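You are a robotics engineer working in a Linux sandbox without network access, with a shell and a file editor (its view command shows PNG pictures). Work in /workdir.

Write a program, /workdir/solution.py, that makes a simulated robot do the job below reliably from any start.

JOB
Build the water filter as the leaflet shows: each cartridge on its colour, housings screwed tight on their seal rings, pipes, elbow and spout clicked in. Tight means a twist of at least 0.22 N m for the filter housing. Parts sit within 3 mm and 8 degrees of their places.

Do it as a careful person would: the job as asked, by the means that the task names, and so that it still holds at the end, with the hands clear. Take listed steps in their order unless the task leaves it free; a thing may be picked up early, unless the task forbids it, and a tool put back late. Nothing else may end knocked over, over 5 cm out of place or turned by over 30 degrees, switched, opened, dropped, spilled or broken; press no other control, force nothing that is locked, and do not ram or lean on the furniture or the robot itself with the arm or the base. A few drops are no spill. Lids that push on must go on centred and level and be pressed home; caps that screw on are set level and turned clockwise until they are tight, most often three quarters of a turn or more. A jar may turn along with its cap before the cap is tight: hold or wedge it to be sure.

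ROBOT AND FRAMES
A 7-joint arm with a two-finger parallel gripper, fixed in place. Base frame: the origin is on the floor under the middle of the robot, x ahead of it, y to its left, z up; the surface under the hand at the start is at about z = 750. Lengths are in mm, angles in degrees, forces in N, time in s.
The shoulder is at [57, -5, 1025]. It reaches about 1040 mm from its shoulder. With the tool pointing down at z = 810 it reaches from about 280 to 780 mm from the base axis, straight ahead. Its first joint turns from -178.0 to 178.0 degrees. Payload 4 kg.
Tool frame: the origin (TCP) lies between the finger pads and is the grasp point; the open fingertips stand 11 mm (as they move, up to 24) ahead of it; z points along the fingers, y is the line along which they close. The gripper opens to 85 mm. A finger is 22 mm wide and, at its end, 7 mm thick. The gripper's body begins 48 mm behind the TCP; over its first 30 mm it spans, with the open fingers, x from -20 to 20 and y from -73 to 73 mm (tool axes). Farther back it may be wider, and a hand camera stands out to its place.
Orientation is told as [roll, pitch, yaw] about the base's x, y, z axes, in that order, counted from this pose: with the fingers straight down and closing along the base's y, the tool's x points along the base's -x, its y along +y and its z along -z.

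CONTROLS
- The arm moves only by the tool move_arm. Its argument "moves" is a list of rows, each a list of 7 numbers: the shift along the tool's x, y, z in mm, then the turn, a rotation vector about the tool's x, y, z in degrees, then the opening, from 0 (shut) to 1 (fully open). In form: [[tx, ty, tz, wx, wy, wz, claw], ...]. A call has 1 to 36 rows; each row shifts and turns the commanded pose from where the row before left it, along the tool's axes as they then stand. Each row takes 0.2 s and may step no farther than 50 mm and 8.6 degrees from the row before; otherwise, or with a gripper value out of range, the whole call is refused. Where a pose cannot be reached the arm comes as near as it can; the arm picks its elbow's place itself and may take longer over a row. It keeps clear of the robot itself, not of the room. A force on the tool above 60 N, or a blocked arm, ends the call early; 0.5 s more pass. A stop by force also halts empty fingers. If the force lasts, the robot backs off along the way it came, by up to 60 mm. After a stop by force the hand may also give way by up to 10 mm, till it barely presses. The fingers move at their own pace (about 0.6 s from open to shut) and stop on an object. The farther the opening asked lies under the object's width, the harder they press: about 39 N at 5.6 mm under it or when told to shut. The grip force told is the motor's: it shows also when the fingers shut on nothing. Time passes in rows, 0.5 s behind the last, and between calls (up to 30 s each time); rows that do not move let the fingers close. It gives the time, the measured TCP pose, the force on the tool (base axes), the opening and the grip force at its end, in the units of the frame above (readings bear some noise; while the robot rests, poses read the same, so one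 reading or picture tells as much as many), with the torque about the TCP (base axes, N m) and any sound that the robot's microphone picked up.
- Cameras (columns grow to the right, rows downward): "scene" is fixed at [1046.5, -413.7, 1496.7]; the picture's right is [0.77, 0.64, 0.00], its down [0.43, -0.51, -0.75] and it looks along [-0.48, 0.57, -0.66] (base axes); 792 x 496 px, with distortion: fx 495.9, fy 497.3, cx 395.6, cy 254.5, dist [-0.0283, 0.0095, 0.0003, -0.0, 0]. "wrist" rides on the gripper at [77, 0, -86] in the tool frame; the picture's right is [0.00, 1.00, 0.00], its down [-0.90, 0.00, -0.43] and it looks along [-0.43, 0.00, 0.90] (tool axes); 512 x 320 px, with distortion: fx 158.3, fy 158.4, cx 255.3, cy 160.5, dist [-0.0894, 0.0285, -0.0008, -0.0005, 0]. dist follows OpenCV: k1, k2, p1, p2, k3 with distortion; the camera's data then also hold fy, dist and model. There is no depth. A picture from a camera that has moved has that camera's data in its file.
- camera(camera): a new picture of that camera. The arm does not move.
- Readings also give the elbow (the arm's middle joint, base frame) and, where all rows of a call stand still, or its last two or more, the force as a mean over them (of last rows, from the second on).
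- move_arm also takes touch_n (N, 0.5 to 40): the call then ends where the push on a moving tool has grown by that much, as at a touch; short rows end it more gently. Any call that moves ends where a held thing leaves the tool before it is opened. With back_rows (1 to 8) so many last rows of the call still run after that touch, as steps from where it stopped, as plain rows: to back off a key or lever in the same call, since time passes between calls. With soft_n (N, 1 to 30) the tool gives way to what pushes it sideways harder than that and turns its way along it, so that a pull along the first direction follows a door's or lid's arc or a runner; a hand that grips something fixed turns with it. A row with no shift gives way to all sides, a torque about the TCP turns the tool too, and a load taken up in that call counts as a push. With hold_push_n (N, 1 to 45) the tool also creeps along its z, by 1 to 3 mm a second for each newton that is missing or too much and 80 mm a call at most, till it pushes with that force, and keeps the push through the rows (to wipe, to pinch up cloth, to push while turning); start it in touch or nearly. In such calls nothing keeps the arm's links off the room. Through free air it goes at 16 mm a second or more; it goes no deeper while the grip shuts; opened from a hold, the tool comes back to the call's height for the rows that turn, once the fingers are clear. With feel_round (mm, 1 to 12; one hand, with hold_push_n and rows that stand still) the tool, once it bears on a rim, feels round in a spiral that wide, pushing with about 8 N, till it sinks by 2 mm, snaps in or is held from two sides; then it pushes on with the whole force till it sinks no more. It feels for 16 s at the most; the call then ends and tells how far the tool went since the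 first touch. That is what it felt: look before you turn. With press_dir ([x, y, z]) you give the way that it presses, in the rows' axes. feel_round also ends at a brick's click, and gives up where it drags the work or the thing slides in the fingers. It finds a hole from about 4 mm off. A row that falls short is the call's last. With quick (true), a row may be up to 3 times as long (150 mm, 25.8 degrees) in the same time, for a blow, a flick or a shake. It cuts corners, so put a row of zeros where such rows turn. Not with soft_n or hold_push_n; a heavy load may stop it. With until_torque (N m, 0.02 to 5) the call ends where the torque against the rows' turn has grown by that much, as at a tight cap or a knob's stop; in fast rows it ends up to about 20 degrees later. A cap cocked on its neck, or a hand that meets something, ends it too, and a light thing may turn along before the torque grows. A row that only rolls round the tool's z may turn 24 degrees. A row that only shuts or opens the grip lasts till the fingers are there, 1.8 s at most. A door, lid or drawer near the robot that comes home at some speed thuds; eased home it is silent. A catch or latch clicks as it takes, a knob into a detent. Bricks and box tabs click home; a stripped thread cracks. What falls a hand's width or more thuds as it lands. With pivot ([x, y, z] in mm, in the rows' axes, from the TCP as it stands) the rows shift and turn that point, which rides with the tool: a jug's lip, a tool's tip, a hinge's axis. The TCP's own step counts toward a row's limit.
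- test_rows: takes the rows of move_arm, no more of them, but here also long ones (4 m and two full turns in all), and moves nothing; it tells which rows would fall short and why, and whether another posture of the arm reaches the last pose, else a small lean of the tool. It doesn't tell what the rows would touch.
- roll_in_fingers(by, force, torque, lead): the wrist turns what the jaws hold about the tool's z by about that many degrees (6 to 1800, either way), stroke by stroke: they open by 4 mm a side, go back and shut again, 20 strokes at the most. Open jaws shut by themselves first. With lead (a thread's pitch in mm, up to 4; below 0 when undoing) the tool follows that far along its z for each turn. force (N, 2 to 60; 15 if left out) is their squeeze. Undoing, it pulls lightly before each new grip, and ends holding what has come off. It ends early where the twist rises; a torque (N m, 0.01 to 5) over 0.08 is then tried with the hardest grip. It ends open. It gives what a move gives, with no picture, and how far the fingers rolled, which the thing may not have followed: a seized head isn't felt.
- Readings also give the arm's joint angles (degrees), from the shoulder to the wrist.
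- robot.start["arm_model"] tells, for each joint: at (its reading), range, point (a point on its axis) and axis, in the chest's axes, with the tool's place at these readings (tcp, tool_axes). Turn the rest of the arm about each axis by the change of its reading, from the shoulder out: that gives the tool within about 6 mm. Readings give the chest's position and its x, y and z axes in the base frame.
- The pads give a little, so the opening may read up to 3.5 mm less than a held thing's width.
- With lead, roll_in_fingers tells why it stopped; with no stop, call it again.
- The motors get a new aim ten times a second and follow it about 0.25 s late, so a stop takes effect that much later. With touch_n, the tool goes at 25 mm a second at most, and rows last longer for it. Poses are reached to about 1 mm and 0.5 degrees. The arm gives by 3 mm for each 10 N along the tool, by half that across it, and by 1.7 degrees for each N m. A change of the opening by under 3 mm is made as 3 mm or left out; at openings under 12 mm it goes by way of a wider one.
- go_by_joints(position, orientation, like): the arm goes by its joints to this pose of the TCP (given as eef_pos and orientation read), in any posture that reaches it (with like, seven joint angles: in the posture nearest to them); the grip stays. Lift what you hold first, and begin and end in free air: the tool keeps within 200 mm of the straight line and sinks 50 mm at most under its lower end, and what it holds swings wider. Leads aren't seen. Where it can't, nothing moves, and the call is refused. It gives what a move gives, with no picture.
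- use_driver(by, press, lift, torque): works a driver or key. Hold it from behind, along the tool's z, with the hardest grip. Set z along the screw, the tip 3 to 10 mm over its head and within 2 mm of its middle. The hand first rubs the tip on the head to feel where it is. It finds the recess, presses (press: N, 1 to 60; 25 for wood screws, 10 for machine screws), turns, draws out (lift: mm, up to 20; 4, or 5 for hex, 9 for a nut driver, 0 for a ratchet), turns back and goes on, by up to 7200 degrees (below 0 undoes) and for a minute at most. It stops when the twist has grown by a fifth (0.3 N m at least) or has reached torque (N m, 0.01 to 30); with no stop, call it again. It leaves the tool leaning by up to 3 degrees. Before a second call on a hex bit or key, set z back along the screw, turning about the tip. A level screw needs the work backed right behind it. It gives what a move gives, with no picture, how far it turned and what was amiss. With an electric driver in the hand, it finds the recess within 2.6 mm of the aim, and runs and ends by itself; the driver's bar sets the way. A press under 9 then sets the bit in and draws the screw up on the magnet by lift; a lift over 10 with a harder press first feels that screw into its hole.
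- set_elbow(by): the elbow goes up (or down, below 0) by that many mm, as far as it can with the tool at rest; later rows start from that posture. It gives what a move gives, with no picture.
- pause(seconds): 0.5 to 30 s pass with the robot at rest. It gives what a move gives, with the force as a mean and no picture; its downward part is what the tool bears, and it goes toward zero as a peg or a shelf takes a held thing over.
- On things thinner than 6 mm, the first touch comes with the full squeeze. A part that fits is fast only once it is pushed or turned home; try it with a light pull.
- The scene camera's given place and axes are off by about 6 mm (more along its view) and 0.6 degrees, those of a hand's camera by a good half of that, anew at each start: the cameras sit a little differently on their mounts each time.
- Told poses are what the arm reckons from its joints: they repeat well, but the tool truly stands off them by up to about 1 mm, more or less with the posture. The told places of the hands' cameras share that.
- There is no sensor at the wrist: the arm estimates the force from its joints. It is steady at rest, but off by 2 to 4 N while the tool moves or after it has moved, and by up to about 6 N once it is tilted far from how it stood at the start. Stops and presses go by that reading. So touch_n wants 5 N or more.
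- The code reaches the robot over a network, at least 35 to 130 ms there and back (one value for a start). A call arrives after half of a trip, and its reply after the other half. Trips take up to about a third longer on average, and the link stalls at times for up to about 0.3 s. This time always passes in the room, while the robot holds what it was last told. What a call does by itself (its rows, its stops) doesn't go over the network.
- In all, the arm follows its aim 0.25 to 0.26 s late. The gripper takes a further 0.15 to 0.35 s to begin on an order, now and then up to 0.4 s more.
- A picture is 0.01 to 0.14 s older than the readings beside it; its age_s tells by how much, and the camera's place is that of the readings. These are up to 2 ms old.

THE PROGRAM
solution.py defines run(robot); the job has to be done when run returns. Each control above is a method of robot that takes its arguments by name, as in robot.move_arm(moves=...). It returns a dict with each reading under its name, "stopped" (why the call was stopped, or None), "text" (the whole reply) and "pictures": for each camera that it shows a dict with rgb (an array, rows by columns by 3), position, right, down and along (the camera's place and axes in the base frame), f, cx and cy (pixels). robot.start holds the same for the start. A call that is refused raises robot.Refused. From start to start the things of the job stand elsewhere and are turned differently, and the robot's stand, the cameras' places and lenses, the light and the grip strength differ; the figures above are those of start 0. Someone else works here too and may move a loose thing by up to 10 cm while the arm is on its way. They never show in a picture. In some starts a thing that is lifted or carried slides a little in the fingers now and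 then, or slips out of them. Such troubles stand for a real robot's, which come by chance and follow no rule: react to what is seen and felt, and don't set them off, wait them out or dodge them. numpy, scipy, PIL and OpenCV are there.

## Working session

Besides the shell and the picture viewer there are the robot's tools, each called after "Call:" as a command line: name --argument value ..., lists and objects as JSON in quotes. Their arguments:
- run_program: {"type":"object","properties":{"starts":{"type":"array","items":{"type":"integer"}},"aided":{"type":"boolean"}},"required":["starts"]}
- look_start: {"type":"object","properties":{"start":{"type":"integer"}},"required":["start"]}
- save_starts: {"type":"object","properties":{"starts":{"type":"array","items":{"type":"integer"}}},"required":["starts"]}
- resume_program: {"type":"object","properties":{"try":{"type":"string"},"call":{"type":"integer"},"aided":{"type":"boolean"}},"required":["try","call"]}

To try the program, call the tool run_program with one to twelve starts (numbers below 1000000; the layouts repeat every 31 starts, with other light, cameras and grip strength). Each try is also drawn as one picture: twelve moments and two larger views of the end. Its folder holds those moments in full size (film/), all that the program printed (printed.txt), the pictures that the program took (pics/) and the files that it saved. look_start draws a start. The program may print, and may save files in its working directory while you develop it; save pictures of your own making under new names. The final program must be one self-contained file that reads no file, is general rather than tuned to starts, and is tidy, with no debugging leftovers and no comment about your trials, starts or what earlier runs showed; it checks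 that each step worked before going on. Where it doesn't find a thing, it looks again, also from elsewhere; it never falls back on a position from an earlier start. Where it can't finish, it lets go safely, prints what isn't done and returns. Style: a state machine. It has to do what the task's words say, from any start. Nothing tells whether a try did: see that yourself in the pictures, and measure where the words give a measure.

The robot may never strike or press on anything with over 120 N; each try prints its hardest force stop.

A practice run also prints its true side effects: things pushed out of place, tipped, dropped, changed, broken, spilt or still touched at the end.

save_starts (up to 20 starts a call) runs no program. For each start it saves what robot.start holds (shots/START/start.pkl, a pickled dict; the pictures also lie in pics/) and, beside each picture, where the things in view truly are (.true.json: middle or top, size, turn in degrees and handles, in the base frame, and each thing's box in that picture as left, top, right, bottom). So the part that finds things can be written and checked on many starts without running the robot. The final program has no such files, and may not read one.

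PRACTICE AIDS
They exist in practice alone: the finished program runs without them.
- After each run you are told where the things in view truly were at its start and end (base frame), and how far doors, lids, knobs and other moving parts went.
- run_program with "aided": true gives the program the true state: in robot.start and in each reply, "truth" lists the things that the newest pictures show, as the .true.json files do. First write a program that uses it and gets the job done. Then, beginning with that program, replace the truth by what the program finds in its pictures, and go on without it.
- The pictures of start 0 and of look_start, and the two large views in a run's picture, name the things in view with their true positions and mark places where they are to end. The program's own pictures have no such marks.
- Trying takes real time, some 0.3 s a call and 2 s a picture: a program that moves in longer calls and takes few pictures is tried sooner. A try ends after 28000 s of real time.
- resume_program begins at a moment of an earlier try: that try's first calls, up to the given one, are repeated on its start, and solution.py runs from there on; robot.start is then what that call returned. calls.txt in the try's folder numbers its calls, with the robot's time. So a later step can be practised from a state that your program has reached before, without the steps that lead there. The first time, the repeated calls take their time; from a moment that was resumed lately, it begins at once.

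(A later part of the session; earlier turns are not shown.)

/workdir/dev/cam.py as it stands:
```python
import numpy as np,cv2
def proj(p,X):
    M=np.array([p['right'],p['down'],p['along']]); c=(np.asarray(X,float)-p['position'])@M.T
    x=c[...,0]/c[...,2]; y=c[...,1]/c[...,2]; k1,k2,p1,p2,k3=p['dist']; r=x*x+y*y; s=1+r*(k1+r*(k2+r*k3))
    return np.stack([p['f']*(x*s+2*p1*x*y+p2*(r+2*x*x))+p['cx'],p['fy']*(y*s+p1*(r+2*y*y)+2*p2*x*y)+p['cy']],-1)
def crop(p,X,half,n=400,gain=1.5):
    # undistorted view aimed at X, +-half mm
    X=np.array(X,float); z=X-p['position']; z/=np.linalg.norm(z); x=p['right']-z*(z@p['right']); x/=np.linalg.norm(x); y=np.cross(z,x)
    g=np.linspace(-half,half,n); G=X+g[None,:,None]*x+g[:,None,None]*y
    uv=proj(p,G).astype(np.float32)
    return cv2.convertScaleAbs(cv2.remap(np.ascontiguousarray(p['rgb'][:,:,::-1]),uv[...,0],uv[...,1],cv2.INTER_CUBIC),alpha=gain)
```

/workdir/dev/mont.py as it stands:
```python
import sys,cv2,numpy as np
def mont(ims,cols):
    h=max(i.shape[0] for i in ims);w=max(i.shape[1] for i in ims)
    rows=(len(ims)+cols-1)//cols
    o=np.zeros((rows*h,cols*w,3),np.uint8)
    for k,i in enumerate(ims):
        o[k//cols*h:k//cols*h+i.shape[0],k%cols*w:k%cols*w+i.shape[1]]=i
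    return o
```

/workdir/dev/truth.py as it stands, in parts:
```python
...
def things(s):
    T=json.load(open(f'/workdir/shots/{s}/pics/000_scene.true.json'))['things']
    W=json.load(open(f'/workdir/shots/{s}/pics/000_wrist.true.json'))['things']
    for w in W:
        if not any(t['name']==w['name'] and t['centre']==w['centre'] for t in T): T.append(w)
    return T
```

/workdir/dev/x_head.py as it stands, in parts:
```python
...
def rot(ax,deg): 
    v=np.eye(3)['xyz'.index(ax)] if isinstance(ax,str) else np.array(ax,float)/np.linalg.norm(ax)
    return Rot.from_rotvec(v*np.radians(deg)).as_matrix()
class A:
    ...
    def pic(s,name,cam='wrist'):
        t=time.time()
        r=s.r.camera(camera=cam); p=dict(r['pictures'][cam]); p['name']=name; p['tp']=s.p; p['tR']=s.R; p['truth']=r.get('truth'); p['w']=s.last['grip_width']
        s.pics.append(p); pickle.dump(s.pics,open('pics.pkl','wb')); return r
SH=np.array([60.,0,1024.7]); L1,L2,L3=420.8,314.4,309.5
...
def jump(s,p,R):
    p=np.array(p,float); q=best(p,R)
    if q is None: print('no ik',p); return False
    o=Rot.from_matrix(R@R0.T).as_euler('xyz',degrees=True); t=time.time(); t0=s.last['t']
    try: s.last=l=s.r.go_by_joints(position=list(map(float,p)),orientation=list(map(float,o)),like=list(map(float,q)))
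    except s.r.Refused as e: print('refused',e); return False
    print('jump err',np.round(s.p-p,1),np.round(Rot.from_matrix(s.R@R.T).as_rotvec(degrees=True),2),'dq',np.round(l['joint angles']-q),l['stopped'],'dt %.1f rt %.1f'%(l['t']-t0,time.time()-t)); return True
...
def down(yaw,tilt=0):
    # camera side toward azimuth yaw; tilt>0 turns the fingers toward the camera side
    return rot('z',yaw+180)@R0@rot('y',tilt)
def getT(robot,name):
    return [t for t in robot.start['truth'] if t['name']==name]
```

View /workdir/dev/z.png

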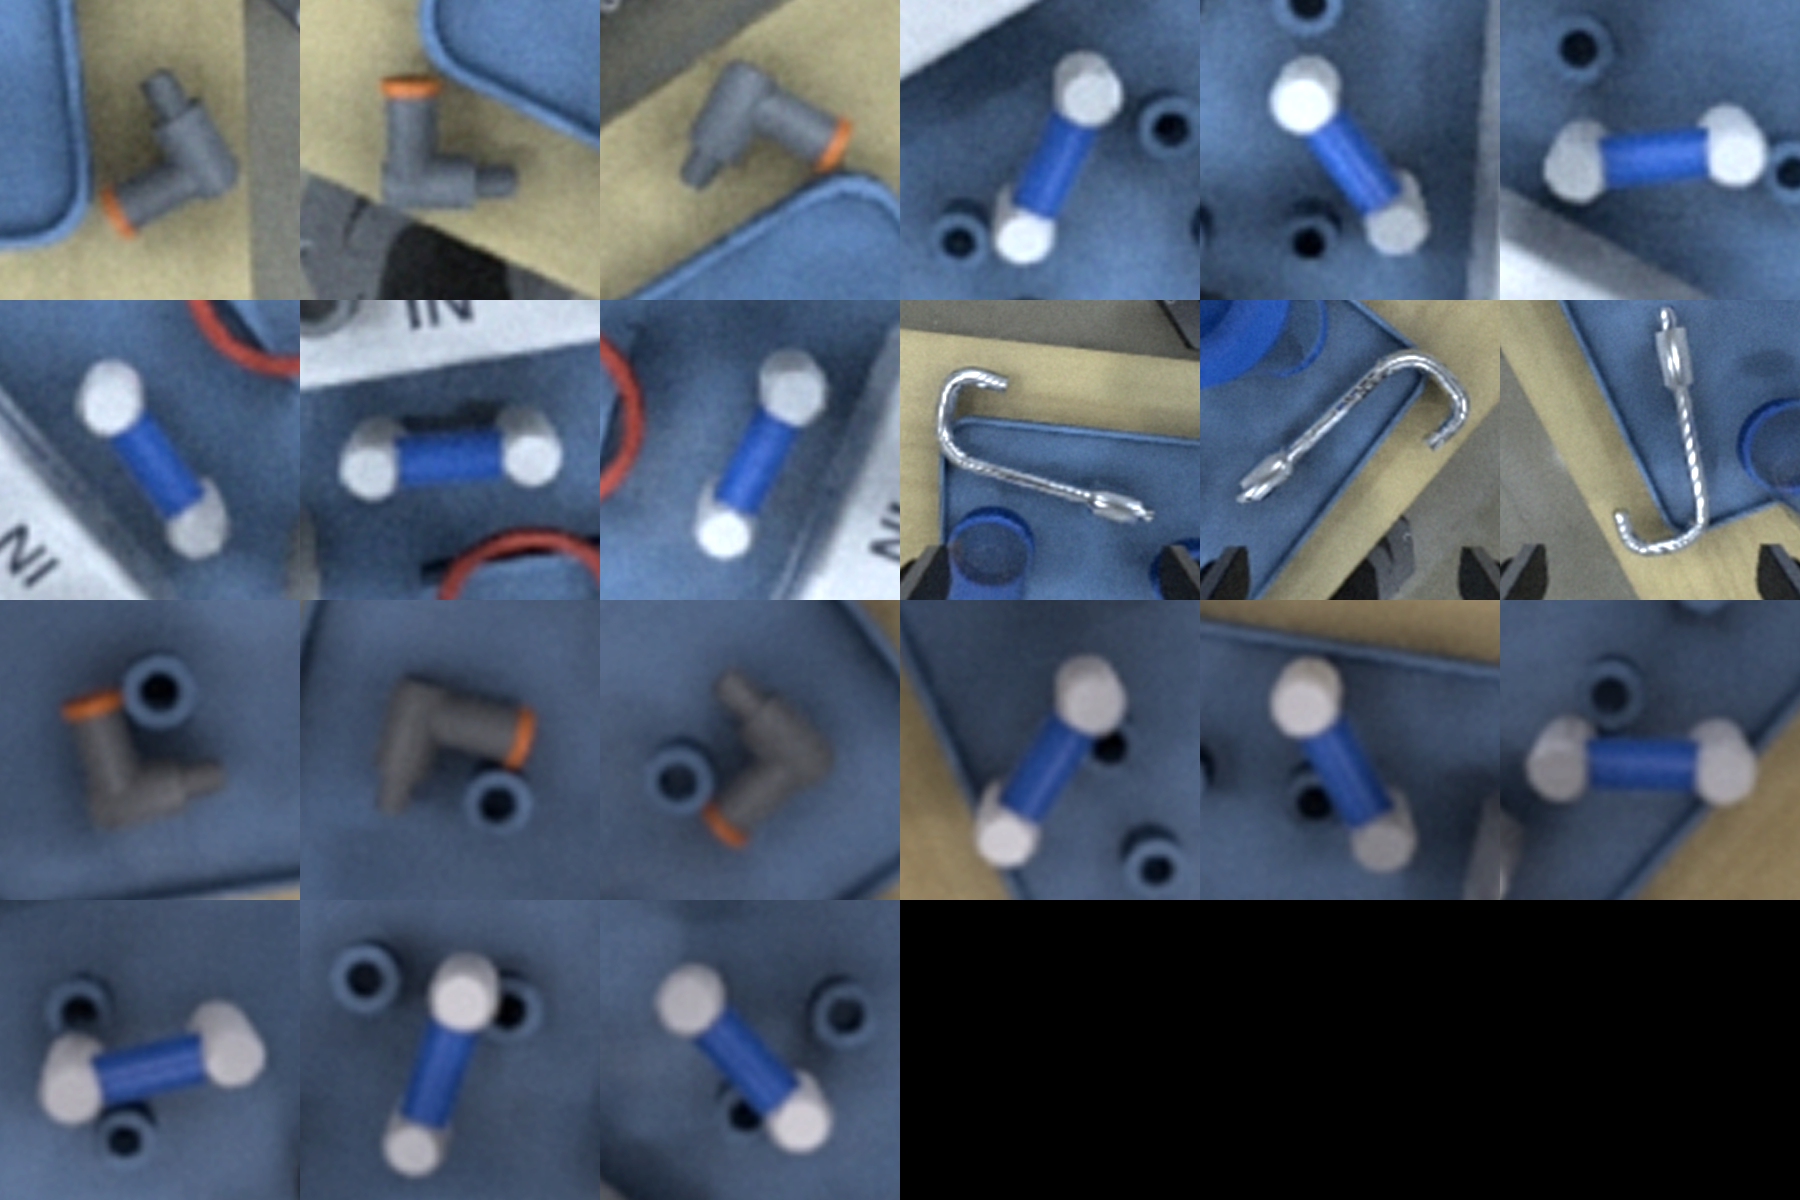

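```bash
cd /workdir; python3 - <<'E'
import sys; sys.path.insert(0,'/workdir/dev')
from mont import *; from cam import *; from truth import *
from scipy.spatial.transform import Rotation as Rot
s=29
P=[p for p in pickle.load(open(f'runs/005_start{s}/pics.pkl','rb')) if p['name']=='base']
b=things(s)[0]; B=Rot.from_euler('z',b['yaw'],degrees=True).as_matrix(); c=np.array(b['centre']);c[2]=755
def ortho(p,z,sc=4):
    x=np.arange(-170,170,1/sc); y=np.arange(80,-80,-1/sc)
    G=np.stack(np.broadcast_arrays(x[None],y[:,None],z),-1)@B.T+c
    uv=proj(p,G).astype(np.float32)
    im=cv2.convertScaleAbs(cv2.remap(np.ascontiguousarray(p['rgb'][:,:,::-1]),uv[...,0],uv[...,1],cv2.INTER_CUBIC),alpha=1.3)
    for v in range(-160,161,20): cv2.line(im,((v+170)*sc,0),((v+170)*sc,12),(0,255,255)); cv2.putText(im,str(v),((v+170)*sc-12,25),0,.45,(0,255,255))
    for v in range(-60,61,20): cv2.line(im,(0,(80-v)*sc),(12,(80-v)*sc),(0,255,255)); cv2.putText(im,str(v),(14,(80-v)*sc+4),0,.45,(0,255,255))
    return im
im=ortho(P[1],47)
p=P[-1]
im2=np.hstack([crop(P[-1],c+B@[-80,0,45],70,680,1.3),crop(P[3],c+B@[90,-5,45],70,680,1.3)])
cv2.imwrite('dev/z.png',np.vstack([im,im2]))
print(len(P),[ (p['position']-c)@B for p in (P[1],P[-1],P[3])])
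E
```

```text
13 [array([  0.28284271,  -2.68700577, 195.1       ]), array([ -0.6363961,  66.2559054, 144.3      ]), array([ 60.17478708,  -2.47487373, 165.5       ])]
```

View /workdir/dev/z.png

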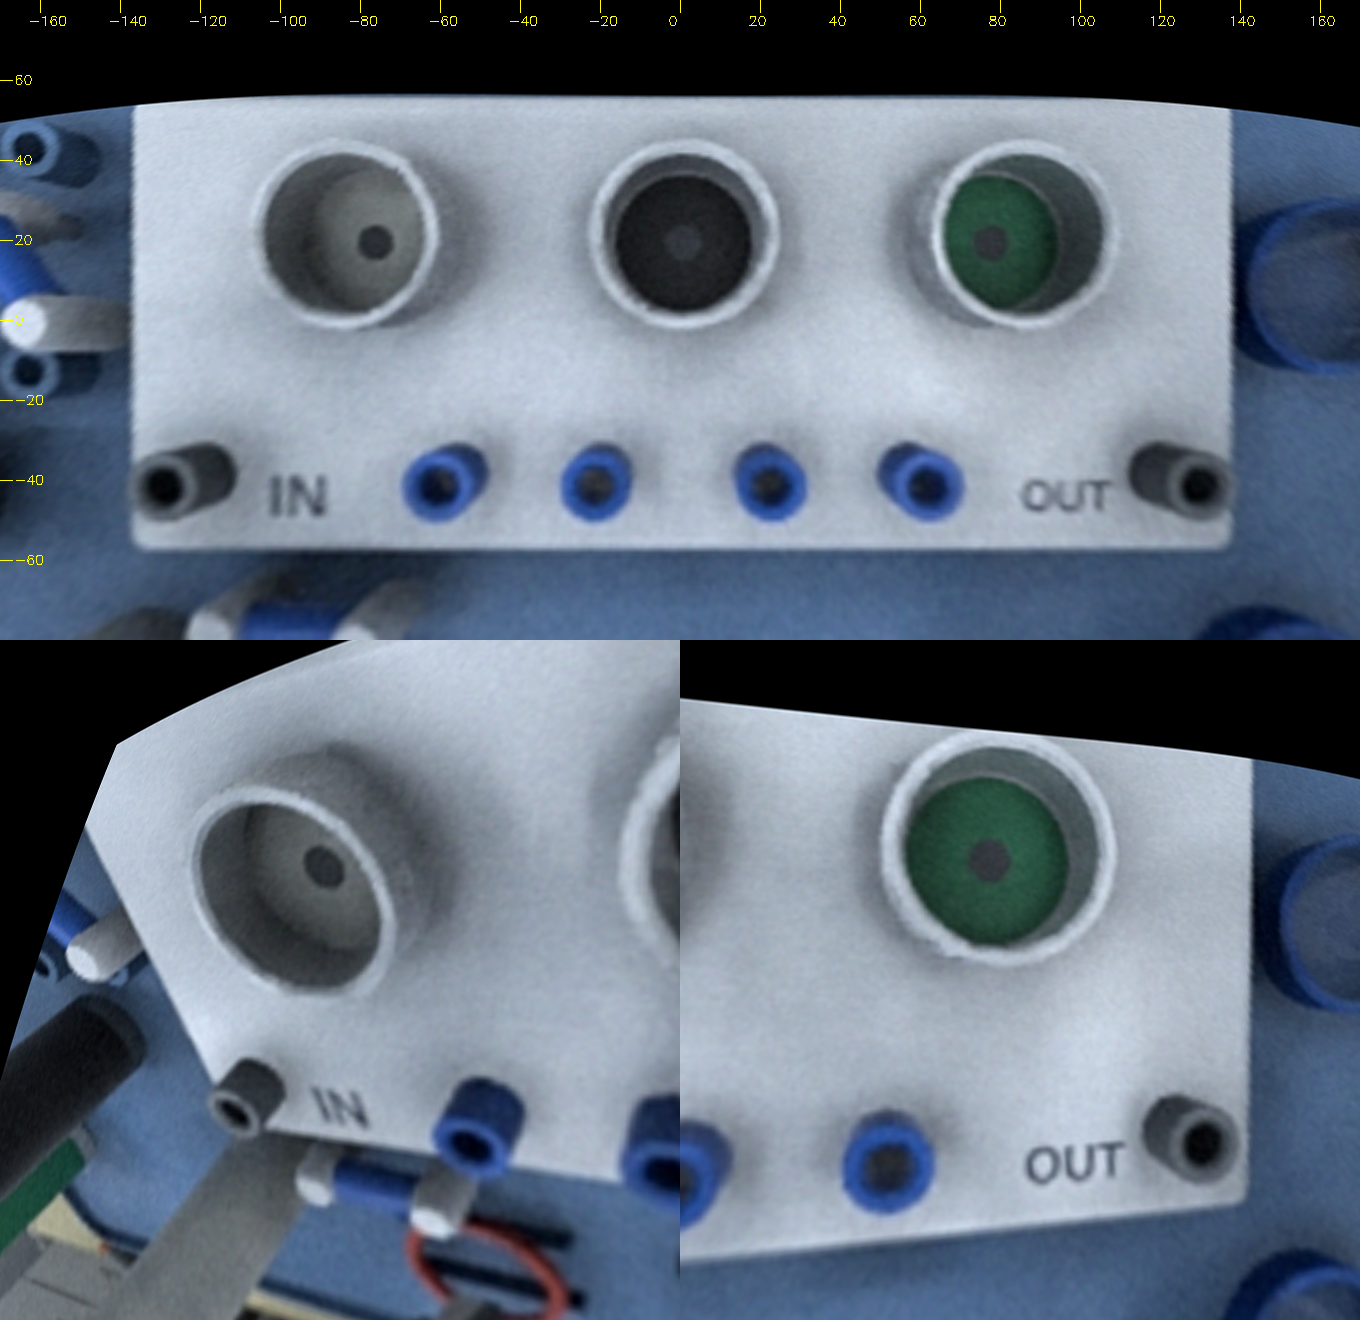

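```bash
cd /workdir; cat dev/x_head.py > solution.py; cat >> solution.py <<'E'
import builtins
def run(robot):
    log=open('log.txt','w')
    global print
    print=lambda *a: builtins.print(*a,file=log,flush=True)
    a=A(robot)
    a.last=robot.start
    r=a.pic('start')
    T=robot.start['truth']
    b=getT(robot,'filter base')[0]
    by=b['yaw']; by=by-180 if by>90 else by
    B=rot('z',by); c=np.array(b['centre'],float); c[2]=755
    a.jump(c+B@[0,-140,330],down(by+90,15)); a.pic('high')
    for x,y,h,yaw,tilt in [(0,-70,170,90,0),(30,-10,170,210,0),(0,-40,170,90,35),(-40,0,170,-20,0),(-40,-20,170,-20,-20)]:
        if a.jump(c+B@[x,y,h],down(by+yaw,tilt)): a.pic('base')
    for x,y in [(-340,50),(-340,-120),(-170,-120),(-170,50),(0,-120),(170,-120),(340,-120),(340,50),(170,50)]:
        cam=c+B@[x,y,300]; az=np.degrees(np.arctan2(cam[1],cam[0]))
        for k in range(30):
            R=down(az,15+1.5*k); cc=cam-rot('z',az)[:,0]*4*k
            p=cc-R@[77,0,-86]
            w=p-L3*R[:,2]-SH
            if np.linalg.norm(w)<715: break
        if a.jump(p,R): a.pic('survey')
E
```

```text
(no output)
```

Call:
run_program --starts '[1,3,5,6,14,16,20,22,24,26]' --aided true

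```text
start 1: the program ran to its end; ended at 52 s after 31 calls; force stops 0; side effects: none; picture: runs/006_start1/film.png
truly, at the start (base frame, mm): filter base middle [658.0, 359.0, 781.0], turned 133.0 degrees; seal ring middle [423.0, 366.0, 766.0], turned -47.0 degrees; sediment cartridge middle [443.0, 665.0, 805.0], turned 174.0 degrees; seal ring middle [488.0, 297.0, 766.0], turned -47.0 degrees; carbon cartridge middle [360.0, 470.0, 805.0], turned 25.0 degrees; seal ring middle [553.0, 228.0, 766.0], turned -47.0 degrees; mineral cartridge middle [239.0, 522.0, 805.0], turned 74.0 degrees; filter housing middle [902.0, 332.0, 813.0], turned -168.0 degrees; filter housing middle [781.0, 154.0, 818.0], turned -27.0 degrees; filter housing middle [667.0, 122.0, 818.0], turned 179.0 degrees; link pipe middle [502.0, 521.0, 773.0], turned -40.0 degrees; link pipe middle [330.0, 663.0, 771.0], turned 3.0 degrees; inlet elbow middle [350.0, 400.0, 763.0], turned 125.0 degrees; filter spout middle [855.0, 238.0, 763.0], turned 5.0 degrees; filter kit tray middle [552.0, 357.0, 770.0], turned -47.0 degrees
truly, at the end (base frame, mm): filter base middle [658.0, 359.0, 781.0], turned 133.0 degrees; seal ring middle [423.0, 366.0, 766.0], turned -47.0 degrees; sediment cartridge middle [443.0, 665.0, 805.0], turned 174.0 degrees; seal ring middle [488.0, 297.0, 766.0], turned -47.0 degrees; carbon cartridge middle [360.0, 470.0, 805.0], turned 25.0 degrees; seal ring middle [553.0, 228.0, 766.0], turned -47.0 degrees; mineral cartridge middle [239.0, 522.0, 805.0], turned 74.0 degrees; filter housing middle [902.0, 332.0, 813.0], turned -168.0 degrees; filter housing middle [781.0, 154.0, 818.0], turned -27.0 degrees; filter housing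 middle [667.0, 122.0, 818.0], turned 179.0 degrees; link pipe middle [502.0, 521.0, 773.0], turned -40.0 degrees; link pipe middle [330.0, 663.0, 771.0], turned 3.0 degrees; inlet elbow middle [350.0, 400.0, 763.0], turned 125.0 degrees; filter spout middle [855.0, 238.0, 763.0], turned 5.0 degrees; filter kit tray middle [552.0, 357.0, 770.0], turned -47.0 degrees; filter leaflet middle [772.0, 608.0, 883.0], turned -38.0 degrees

start 3: the program ran to its end; ended at 54 s after 31 calls; force stops 0; side effects: none; picture: runs/006_start3/film.png
truly, at the start (base frame, mm): filter base middle [643.0, 210.0, 781.0], turned -44.0 degrees; seal ring middle [472.0, 170.0, 766.0], turned -44.0 degrees; sediment cartridge middle [434.0, 416.0, 805.0], turned -81.0 degrees; seal ring middle [540.0, 104.0, 766.0], turned -44.0 degrees; carbon cartridge middle [432.0, 303.0, 805.0], turned -31.0 degrees; seal ring middle [608.0, 38.0, 766.0], turned -44.0 degrees; mineral cartridge middle [341.0, 324.0, 805.0], turned 66.0 degrees; filter housing middle [810.0, 84.0, 818.0], turned -102.0 degrees; filter housing middle [834.0, -45.0, 818.0], turned -44.0 degrees; filter housing middle [755.0, -75.0, 818.0], turned 115.0 degrees; link pipe middle [588.0, 534.0, 768.0], turned -174.0 degrees; link pipe middle [443.0, 559.0, 764.0], turned 133.0 degrees; inlet elbow middle [396.0, 164.0, 765.0], turned 119.0 degrees; filter spout middle [856.0, 13.0, 763.0], turned -13.0 degrees
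truly, at the end (base frame, mm): filter base middle [643.0, 210.0, 781.0], turned -44.0 degrees; seal ring middle [472.0, 170.0, 766.0], turned -44.0 degrees; sediment cartridge middle [434.0, 416.0, 805.0], turned -81.0 degrees; seal ring middle [540.0, 104.0, 766.0], turned -44.0 degrees; carbon cartridge middle [432.0, 303.0, 805.0], turned -31.0 degrees; seal ring middle [608.0, 38.0, 766.0], turned -44.0 degrees; mineral cartridge middle [341.0, 324.0, 805.0], turned 66.0 degrees; filter housing middle [810.0, 84.0, 818.0], turned -102.0 degrees; filter housing middle [834.0, -45.0, 818.0], turned -44.0 degrees; filter housing middle [755.0, -75.0, 818.0], turned 115.0 degrees; link pipe middle [588.0, 534.0, 768.0], turned -174.0 degrees; link pipe middle [443.0, 559.0, 764.0], turned 133.0 degrees; inlet elbow middle [396.0, 164.0, 765.0], turned 119.0 degrees; filter spout middle [856.0, 13.0, 763.0], turned -13.0 degrees; filter leaflet middle [865.0, 315.0, 883.0], turned -46.0 degrees; filter kit tray middle [601.0, 167.0, 770.0], turned -44.0 degrees

start 5: the program ran to its end; ended at 53 s after 31 calls; force stops 0; side effects: none; picture: runs/006_start5/film.png
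truly, at the start (base frame, mm): filter base middle [482.0, 334.0, 781.0], turned -45.0 degrees; seal ring middle [310.0, 297.0, 766.0], turned -45.0 degrees; sediment cartridge middle [260.0, 400.0, 805.0], turned -43.0 degrees; seal ring middle [377.0, 230.0, 766.0], turned -45.0 degrees; carbon cartridge middle [212.0, 554.0, 805.0], turned 153.0 degrees; seal ring middle [444.0, 163.0, 766.0], turned -45.0 degrees; mineral cartridge middle [169.0, 456.0, 805.0], turned -131.0 degrees; filter housing middle [712.0, 192.0, 818.0], turned 130.0 degrees; filter housing middle [587.0, 45.0, 818.0], turned 159.0 degrees; filter housing middle [509.0, 99.0, 818.0], turned 129.0 degrees; link pipe middle [362.0, 532.0, 775.0], turned -45.0 degrees; link pipe middle [186.0, 272.0, 758.0], turned 112.0 degrees; inlet elbow middle [304.0, 632.0, 765.0], turned -41.0 degrees; filter spout middle [740.0, 133.0, 828.0], turned -45.0 degrees; filter kit tray middle [439.0, 292.0, 770.0], turned -45.0 degrees; filter leaflet middle [606.0, 544.0, 883.0], turned -50.0 degrees
truly, at the end (base frame, mm): filter base middle [482.0, 334.0, 781.0], turned -45.0 degrees; seal ring middle [310.0, 297.0, 766.0], turned -45.0 degrees; sediment cartridge middle [260.0, 400.0, 805.0], turned -43.0 degrees; seal ring middle [377.0, 230.0, 766.0], turned -45.0 degrees; carbon cartridge middle [212.0, 554.0, 805.0], turned 153.0 degrees; seal ring middle [444.0, 163.0, 766.0], turned -45.0 degrees; mineral cartridge middle [169.0, 456.0, 805.0], turned -131.0 degrees; filter housing middle [712.0, 192.0, 818.0], turned 130.0 degrees; filter housing middle [587.0, 45.0, 818.0], turned 159.0 degrees; filter housing middle [509.0, 99.0, 818.0], turned 129.0 degrees; link pipe middle [362.0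, 532.0, 775.0], turned -45.0 degrees; link pipe middle [186.0, 272.0, 758.0], turned 112.0 degrees; inlet elbow middle [304.0, 632.0, 765.0], turned -41.0 degrees; filter spout middle [740.0, 133.0, 828.0], turned -45.0 degrees; filter kit tray middle [439.0, 292.0, 770.0], turned -45.0 degrees; filter leaflet middle [606.0, 544.0, 883.0], turned -50.0 degrees

start 6: the program ran to its end; ended at 53 s after 31 calls; force stops 0; side effects: none; picture: runs/006_start6/film.png
truly, at the start (base frame, mm): filter base middle [568.0, 299.0, 781.0], turned -45.0 degrees; seal ring middle [396.0, 262.0, 766.0], turned -45.0 degrees; sediment cartridge middle [376.0, 382.0, 805.0], turned 161.0 degrees; seal ring middle [463.0, 194.0, 766.0], turned -45.0 degrees; carbon cartridge middle [327.0, 468.0, 805.0], turned 122.0 degrees; seal ring middle [530.0, 127.0, 766.0], turned -45.0 degrees; mineral cartridge middle [236.0, 358.0, 805.0], turned -78.0 degrees; filter housing middle [778.0, 177.0, 818.0], turned -164.0 degrees; filter housing middle [703.0, 120.0, 818.0], turned -143.0 degrees; filter housing middle [694.0, -21.0, 818.0], turned 63.0 degrees; link pipe middle [402.0, 493.0, 773.0], turned -142.0 degrees; link pipe middle [276.0, 540.0, 771.0], turned 180.0 degrees; inlet elbow middle [350.0, 584.0, 766.0], turned 55.0 degrees; filter spout middle [790.0, 175.0, 767.0], turned -139.0 degrees; filter kit tray middle [525.0, 257.0, 770.0], turned -45.0 degrees
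truly, at the end (base frame, mm): filter base middle [568.0, 299.0, 781.0], turned -45.0 degrees; seal ring middle [396.0, 262.0, 766.0], turned -45.0 degrees; sediment cartridge middle [376.0, 382.0, 805.0], turned 161.0 degrees; seal ring middle [463.0, 194.0, 766.0], turned -45.0 degrees; carbon cartridge middle [327.0, 468.0, 805.0], turned 122.0 degrees; seal ring middle [530.0, 127.0, 766.0], turned -45.0 degrees; mineral cartridge middle [236.0, 358.0, 805.0], turned -78.0 degrees; filter housing middle [778.0, 177.0, 818.0], turned -164.0 degrees; filter housing middle [703.0, 120.0, 818.0], turned -143.0 degrees; filter housing middle [694.0, -21.0, 818.0], turned 63.0 degrees; link pipe middle [402.0, 493.0, 773.0], turned -142.0 degrees; link pipe middle [276.0, 540.0, 771.0], turned 180.0 degrees; inlet elbow middle [350.0, 584.0, 766.0], turned 55.0 degrees; filter spout middle [790.0, 175.0, 767.0], turned -139.0 degrees; filter kit tray middle [525.0, 257.0, 770.0], turned -45.0 degrees; filter leaflet middle [777.0, 457.0, 883.0], turned -46.0 degrees

start 14: the program ran to its end; ended at 52 s after 31 calls; force stops 0; side effects: none; picture: runs/006_start14/film.png
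truly, at the start (base frame, mm): filter base middle [568.0, 370.0, 781.0], turned -45.0 degrees; seal ring middle [396.0, 332.0, 766.0], turned -45.0 degrees; sediment cartridge middle [334.0, 559.0, 805.0], turned -149.0 degrees; seal ring middle [463.0, 265.0, 766.0], turned -45.0 degrees; carbon cartridge middle [285.0, 518.0, 805.0], turned -75.0 degrees; seal ring middle [530.0, 198.0, 766.0], turned -45.0 degrees; mineral cartridge middle [243.0, 476.0, 805.0], turned -45.0 degrees; filter housing middle [781.0, 206.0, 818.0], turned -46.0 degrees; filter housing middle [692.0, 146.0, 818.0], turned -33.0 degrees; filter housing middle [615.0, 58.0, 818.0], turned 73.0 degrees; link pipe middle [424.0, 602.0, 773.0], turned -148.0 degrees; link pipe middle [290.0, 346.0, 767.0], turned 12.0 degrees; inlet elbow middle [126.0, 537.0, 758.0], turned -99.0 degrees; filter spout middle [844.0, 151.0, 764.0], turned -87.0 degrees
truly, at the end (base frame, mm): filter base middle [568.0, 370.0, 781.0], turned -45.0 degrees; seal ring middle [396.0, 332.0, 766.0], turned -45.0 degrees; sediment cartridge middle [334.0, 559.0, 805.0], turned -149.0 degrees; seal ring middle [463.0, 265.0, 766.0], turned -45.0 degrees; carbon cartridge middle [285.0, 518.0, 805.0], turned -75.0 degrees; seal ring middle [530.0, 198.0, 766.0], turned -45.0 degrees; mineral cartridge middle [243.0, 476.0, 805.0], turned -45.0 degrees; filter housing middle [781.0, 206.0, 818.0], turned -46.0 degrees; filter housing middle [692.0, 146.0, 818.0], turned -33.0 degrees; filter housing middle [615.0, 58.0, 818.0], turned 73.0 degrees; link pipe middle [424.0, 602.0, 773.0], turned -148.0 degrees; link pipe middle [290.0, 346.0, 767.0], turned 12.0 degrees; inlet elbow middle [126.0, 537.0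, 758.0], turned -99.0 degrees; filter spout middle [844.0, 151.0, 764.0], turned -87.0 degrees; filter kit tray middle [525.0, 327.0, 770.0], turned -45.0 degrees; filter leaflet middle [764.0, 534.0, 883.0], turned -49.0 degrees

start 16: the program ran to its end; ended at 51 s after 31 calls; force stops 0; side effects: none; picture: runs/006_start16/film.png
truly, at the start (base frame, mm): filter base middle [639.0, 299.0, 781.0], turned -45.0 degrees; seal ring middle [467.0, 262.0, 766.0], turned -45.0 degrees; sediment cartridge middle [445.0, 344.0, 805.0], turned 47.0 degrees; seal ring middle [534.0, 194.0, 766.0], turned -45.0 degrees; carbon cartridge middle [406.0, 485.0, 805.0], turned 131.0 degrees; seal ring middle [601.0, 127.0, 766.0], turned -45.0 degrees; mineral cartridge middle [359.0, 323.0, 805.0], turned 130.0 degrees; filter housing middle [796.0, 132.0, 818.0], turned 165.0 degrees; filter housing middle [735.0, -54.0, 818.0], turned 30.0 degrees; filter housing middle [709.0, 66.0, 818.0], turned -112.0 degrees; link pipe middle [571.0, 588.0, 768.0], turned 3.0 degrees; link pipe middle [264.0, 350.0, 771.0], turned 41.0 degrees; inlet elbow middle [364.0, 569.0, 765.0], turned 93.0 degrees; filter spout middle [899.0, 76.0, 763.0], turned -102.0 degrees
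truly, at the end (base frame, mm): filter base middle [639.0, 299.0, 781.0], turned -45.0 degrees; seal ring middle [467.0, 262.0, 766.0], turned -45.0 degrees; sediment cartridge middle [445.0, 344.0, 805.0], turned 47.0 degrees; seal ring middle [534.0, 194.0, 766.0], turned -45.0 degrees; carbon cartridge middle [406.0, 485.0, 805.0], turned 131.0 degrees; seal ring middle [601.0, 127.0, 766.0], turned -45.0 degrees; mineral cartridge middle [359.0, 323.0, 805.0], turned 130.0 degrees; filter housing middle [796.0, 132.0, 818.0], turned 165.0 degrees; filter housing middle [735.0, -54.0, 818.0], turned 30.0 degrees; filter housing middle [709.0, 66.0, 818.0], turned -112.0 degrees; link pipe middle [571.0, 588.0, 768.0], turned 3.0 degrees; link pipe middle [264.0, 350.0, 771.0], turned 41.0 degrees; inlet elbow middle [364.0, 569.0, 765.0], turned 93.0 degrees; filter spout middle [899.0, 76.0, 763.0], turned -102.0 degrees; filter kit tray middle [596.0, 257.0, 770.0], turned -45.0 degrees; filter leaflet middle [820.0, 450.0, 883.0], turned -45.0 degrees

start 20: the program ran to its end; ended at 54 s after 31 calls; force stops 0; side effects: none; picture: runs/006_start20/film.png
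truly, at the start (base frame, mm): filter base middle [518.0, 343.0, 781.0], turned -45.0 degrees; seal ring middle [346.0, 306.0, 766.0], turned -45.0 degrees; sediment cartridge middle [214.0, 463.0, 805.0], turned 138.0 degrees; seal ring middle [413.0, 239.0, 766.0], turned -45.0 degrees; carbon cartridge middle [281.0, 394.0, 805.0], turned -56.0 degrees; seal ring middle [480.0, 172.0, 766.0], turned -45.0 degrees; mineral cartridge middle [320.0, 456.0, 805.0], turned 17.0 degrees; filter housing middle [862.0, 305.0, 813.0], turned 136.0 degrees; filter housing middle [567.0, 124.0, 818.0], turned 126.0 degrees; filter housing middle [619.0, 43.0, 818.0], turned 114.0 degrees; link pipe middle [398.0, 542.0, 775.0], turned -45.0 degrees; link pipe middle [203.0, 550.0, 771.0], turned -100.0 degrees; inlet elbow middle [300.0, 659.0, 763.0], turned -145.0 degrees; filter spout middle [702.0, 68.0, 763.0], turned -110.0 degrees; filter kit tray middle [476.0, 301.0, 770.0], turned -45.0 degrees
truly, at the end (base frame, mm): filter base middle [518.0, 343.0, 781.0], turned -45.0 degrees; seal ring middle [346.0, 306.0, 766.0], turned -45.0 degrees; sediment cartridge middle [214.0, 463.0, 805.0], turned 138.0 degrees; seal ring middle [413.0, 239.0, 766.0], turned -45.0 degrees; carbon cartridge middle [281.0, 394.0, 805.0], turned -56.0 degrees; seal ring middle [480.0, 172.0, 766.0], turned -45.0 degrees; mineral cartridge middle [320.0, 456.0, 805.0], turned 17.0 degrees; filter housing middle [862.0, 305.0, 813.0], turned 136.0 degrees; filter housing middle [567.0, 124.0, 818.0], turned 126.0 degrees; filter housing middle [619.0, 43.0, 818.0], turned 114.0 degrees; link pipe middle [398.0, 542.0, 775.0], turned -45.0 degrees; link pipe middle [203.0,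 550.0, 771.0], turned -100.0 degrees; inlet elbow middle [300.0, 659.0, 763.0], turned -145.0 degrees; filter spout middle [702.0, 68.0, 763.0], turned -110.0 degrees; filter kit tray middle [476.0, 301.0, 770.0], turned -45.0 degrees; filter leaflet middle [657.0, 547.0, 883.0], turned -52.0 degrees

start 22: the program ran to its end; ended at 52 s after 31 calls; force stops 0; side effects: none; picture: runs/006_start22/film.png
truly, at the start (base frame, mm): filter base middle [639.0, 370.0, 781.0], turned -45.0 degrees; seal ring middle [467.0, 332.0, 766.0], turned -45.0 degrees; sediment cartridge middle [438.0, 581.0, 805.0], turned -86.0 degrees; seal ring middle [534.0, 265.0, 766.0], turned -45.0 degrees; carbon cartridge middle [407.0, 512.0, 805.0], turned -176.0 degrees; seal ring middle [601.0, 198.0, 766.0], turned -45.0 degrees; mineral cartridge middle [267.0, 480.0, 805.0], turned 169.0 degrees; filter housing middle [839.0, 202.0, 818.0], turned -163.0 degrees; filter housing middle [700.0, 51.0, 818.0], turned -9.0 degrees; filter housing middle [747.0, 151.0, 818.0], turned -118.0 degrees; link pipe middle [547.0, 551.0, 773.0], turned 70.0 degrees; link pipe middle [456.0, 463.0, 773.0], turned 89.0 degrees; inlet elbow middle [296.0, 376.0, 758.0], turned -57.0 degrees; filter spout middle [924.0, 241.0, 767.0], turned -141.0 degrees
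truly, at the end (base frame, mm): filter base middle [639.0, 370.0, 781.0], turned -45.0 degrees; seal ring middle [467.0, 332.0, 766.0], turned -45.0 degrees; sediment cartridge middle [438.0, 581.0, 805.0], turned -86.0 degrees; seal ring middle [534.0, 265.0, 766.0], turned -45.0 degrees; carbon cartridge middle [407.0, 512.0, 805.0], turned -176.0 degrees; seal ring middle [601.0, 198.0, 766.0], turned -45.0 degrees; mineral cartridge middle [267.0, 480.0, 805.0], turned 169.0 degrees; filter housing middle [839.0, 202.0, 818.0], turned -163.0 degrees; filter housing middle [700.0, 51.0, 818.0], turned -9.0 degrees; filter housing middle [747.0, 151.0, 818.0], turned -118.0 degrees; link pipe middle [547.0, 551.0, 773.0], turned 70.0 degrees; link pipe middle [456.0, 463.0, 773.0], turned 89.0 degrees; inlet elbow middle [296.0, 376.0, 758.0], turned -57.0 degrees; filter spout middle [924.0, 241.0, 767.0], turned -141.0 degrees; filter kit tray middle [596.0, 327.0, 770.0], turned -45.0 degrees; filter leaflet middle [769.0, 572.0, 883.0], turned -47.0 degrees

start 24: the program ran to its end; ended at 51 s after 31 calls; force stops 0; side effects: none; picture: runs/006_start24/film.png
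truly, at the start (base frame, mm): filter base middle [656.0, 281.0, 781.0], turned -45.0 degrees; seal ring middle [484.0, 244.0, 766.0], turned -45.0 degrees; sediment cartridge middle [326.0, 375.0, 805.0], turned -43.0 degrees; seal ring middle [551.0, 177.0, 766.0], turned -45.0 degrees; carbon cartridge middle [387.0, 480.0, 805.0], turned -128.0 degrees; seal ring middle [618.0, 109.0, 766.0], turned -45.0 degrees; mineral cartridge middle [439.0, 393.0, 805.0], turned -160.0 degrees; filter housing middle [859.0, 160.0, 818.0], turned 118.0 degrees; filter housing middle [692.0, -20.0, 818.0], turned -157.0 degrees; filter housing middle [747.0, 63.0, 818.0], turned -142.0 degrees; link pipe middle [496.0, 460.0, 773.0], turned 120.0 degrees; link pipe middle [500.0, 580.0, 771.0], turned 9.0 degrees; inlet elbow middle [305.0, 465.0, 763.0], turned -144.0 degrees; filter spout middle [973.0, 36.0, 765.0], turned 119.0 degrees
truly, at the end (base frame, mm): filter base middle [656.0, 281.0, 781.0], turned -45.0 degrees; seal ring middle [484.0, 244.0, 766.0], turned -45.0 degrees; sediment cartridge middle [326.0, 375.0, 805.0], turned -43.0 degrees; seal ring middle [551.0, 177.0, 766.0], turned -45.0 degrees; carbon cartridge middle [387.0, 480.0, 805.0], turned -128.0 degrees; seal ring middle [618.0, 109.0, 766.0], turned -45.0 degrees; mineral cartridge middle [439.0, 393.0, 805.0], turned -160.0 degrees; filter housing middle [859.0, 160.0, 818.0], turned 118.0 degrees; filter housing middle [692.0, -20.0, 818.0], turned -157.0 degrees; filter housing middle [747.0, 63.0, 818.0], turned -142.0 degrees; link pipe middle [496.0, 460.0, 773.0], turned 120.0 degrees; link pipe middle [500.0, 580.0, 771.0], turned 9.0 degrees; inlet elbow middle [305.0,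 465.0, 763.0], turned -144.0 degrees; filter spout middle [973.0, 36.0, 765.0], turned 119.0 degrees; filter kit tray middle [613.0, 239.0, 770.0], turned -45.0 degrees; filter leaflet middle [808.0, 490.0, 883.0], turned -57.0 degrees

start 26: the program ran to its end; ended at 55 s after 31 calls; force stops 0; side effects: none; picture: runs/006_start26/film.png
truly, at the start (base frame, mm): filter base middle [462.0, 334.0, 781.0], turned -45.0 degrees; seal ring middle [290.0, 297.0, 766.0], turned -45.0 degrees; sediment cartridge middle [193.0, 445.0, 805.0], turned 27.0 degrees; seal ring middle [357.0, 230.0, 766.0], turned -45.0 degrees; carbon cartridge middle [256.0, 465.0, 805.0], turned 140.0 degrees; seal ring middle [424.0, 163.0, 766.0], turned -45.0 degrees; mineral cartridge middle [211.0, 530.0, 805.0], turned 63.0 degrees; filter housing middle [660.0, 169.0, 818.0], turned 43.0 degrees; filter housing middle [581.0, 25.0, 818.0], turned -129.0 degrees; filter housing middle [535.0, 117.0, 818.0], turned -77.0 degrees; link pipe middle [320.0, 520.0, 773.0], turned 162.0 degrees; link pipe middle [115.0, 515.0, 765.0], turned 116.0 degrees; inlet elbow middle [132.0, 406.0, 763.0], turned -165.0 degrees; filter spout middle [754.0, 89.0, 769.0], turned 125.0 degrees; filter kit tray middle [419.0, 292.0, 770.0], turned -45.0 degrees
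truly, at the end (base frame, mm): filter base middle [462.0, 334.0, 781.0], turned -45.0 degrees; seal ring middle [290.0, 297.0, 766.0], turned -45.0 degrees; sediment cartridge middle [193.0, 445.0, 805.0], turned 27.0 degrees; seal ring middle [357.0, 230.0, 766.0], turned -45.0 degrees; carbon cartridge middle [256.0, 465.0, 805.0], turned 140.0 degrees; seal ring middle [424.0, 163.0, 766.0], turned -45.0 degrees; mineral cartridge middle [211.0, 530.0, 805.0], turned 63.0 degrees; filter housing middle [660.0, 169.0, 818.0], turned 43.0 degrees; filter housing middle [581.0, 25.0, 818.0], turned -129.0 degrees; filter housing middle [535.0, 117.0, 818.0], turned -77.0 degrees; link pipe middle [320.0, 520.0, 773.0], turned 162.0 degrees; link pipe middle [115.0, 515.0, 765.0], turned 116.0 degrees; inlet elbow middle [132.0, 406.0, 763.0], turned -165.0 degrees; filter spout middle [754.0, 89.0, 769.0], turned 125.0 degrees; filter kit tray middle [419.0, 292.0, 770.0], turned -45.0 degrees; filter leaflet middle [666.0, 500.0, 883.0], turned -42.0 degrees
```

```bash
cd /workdir; ls -la --time-style=full-iso runs/006*/log.txt runs/006*/solution.py | awk '{print $7,$9}'; grep -h -v "^jump" runs/006*/log.txt
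```

```text
11:28:49.775567263 runs/006_start1/log.txt
11:28:07.069973987 runs/006_start1/solution.py
11:28:21.905990529 runs/006_start14/log.txt
11:27:35.478462571 runs/006_start14/solution.py
11:27:47.504433353 runs/006_start16/log.txt
11:27:02.373641593 runs/006_start16/solution.py
11:28:23.198792593 runs/006_start20/log.txt
11:27:37.571311598 runs/006_start20/solution.py
11:28:24.531829807 runs/006_start22/log.txt
11:27:38.597087912 runs/006_start22/solution.py
11:27:48.666009224 runs/006_start24/log.txt
11:27:02.244158440 runs/006_start24/solution.py
11:28:17.313662284 runs/006_start26/log.txt
11:27:28.066091219 runs/006_start26/solution.py
11:27:45.750766808 runs/006_start3/log.txt
11:26:59.533270501 runs/006_start3/solution.py
11:27:47.706195687 runs/006_start5/log.txt
11:27:03.373376328 runs/006_start5/solution.py
11:28:44.822241560 runs/006_start6/log.txt
11:28:01.205400662 runs/006_start6/solution.py
```

```bash
cd /workdir
python3 - <<'E'
import sys; sys.path.insert(0,'/workdir/dev')
from mont import *; from cam import *; from truth import *
ims=[]
for s in (1,6,22,24):
    P=pickle.load(open(f'runs/006_start{s}/pics.pkl','rb'))
    ims+=[cv2.convertScaleAbs(P[i]['rgb'][:,:,::-1],alpha=1.3) for i in (1,7,14)]
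cv2.imwrite('dev/z.png',mont(ims,3))
E
```

```text
(no output)
```

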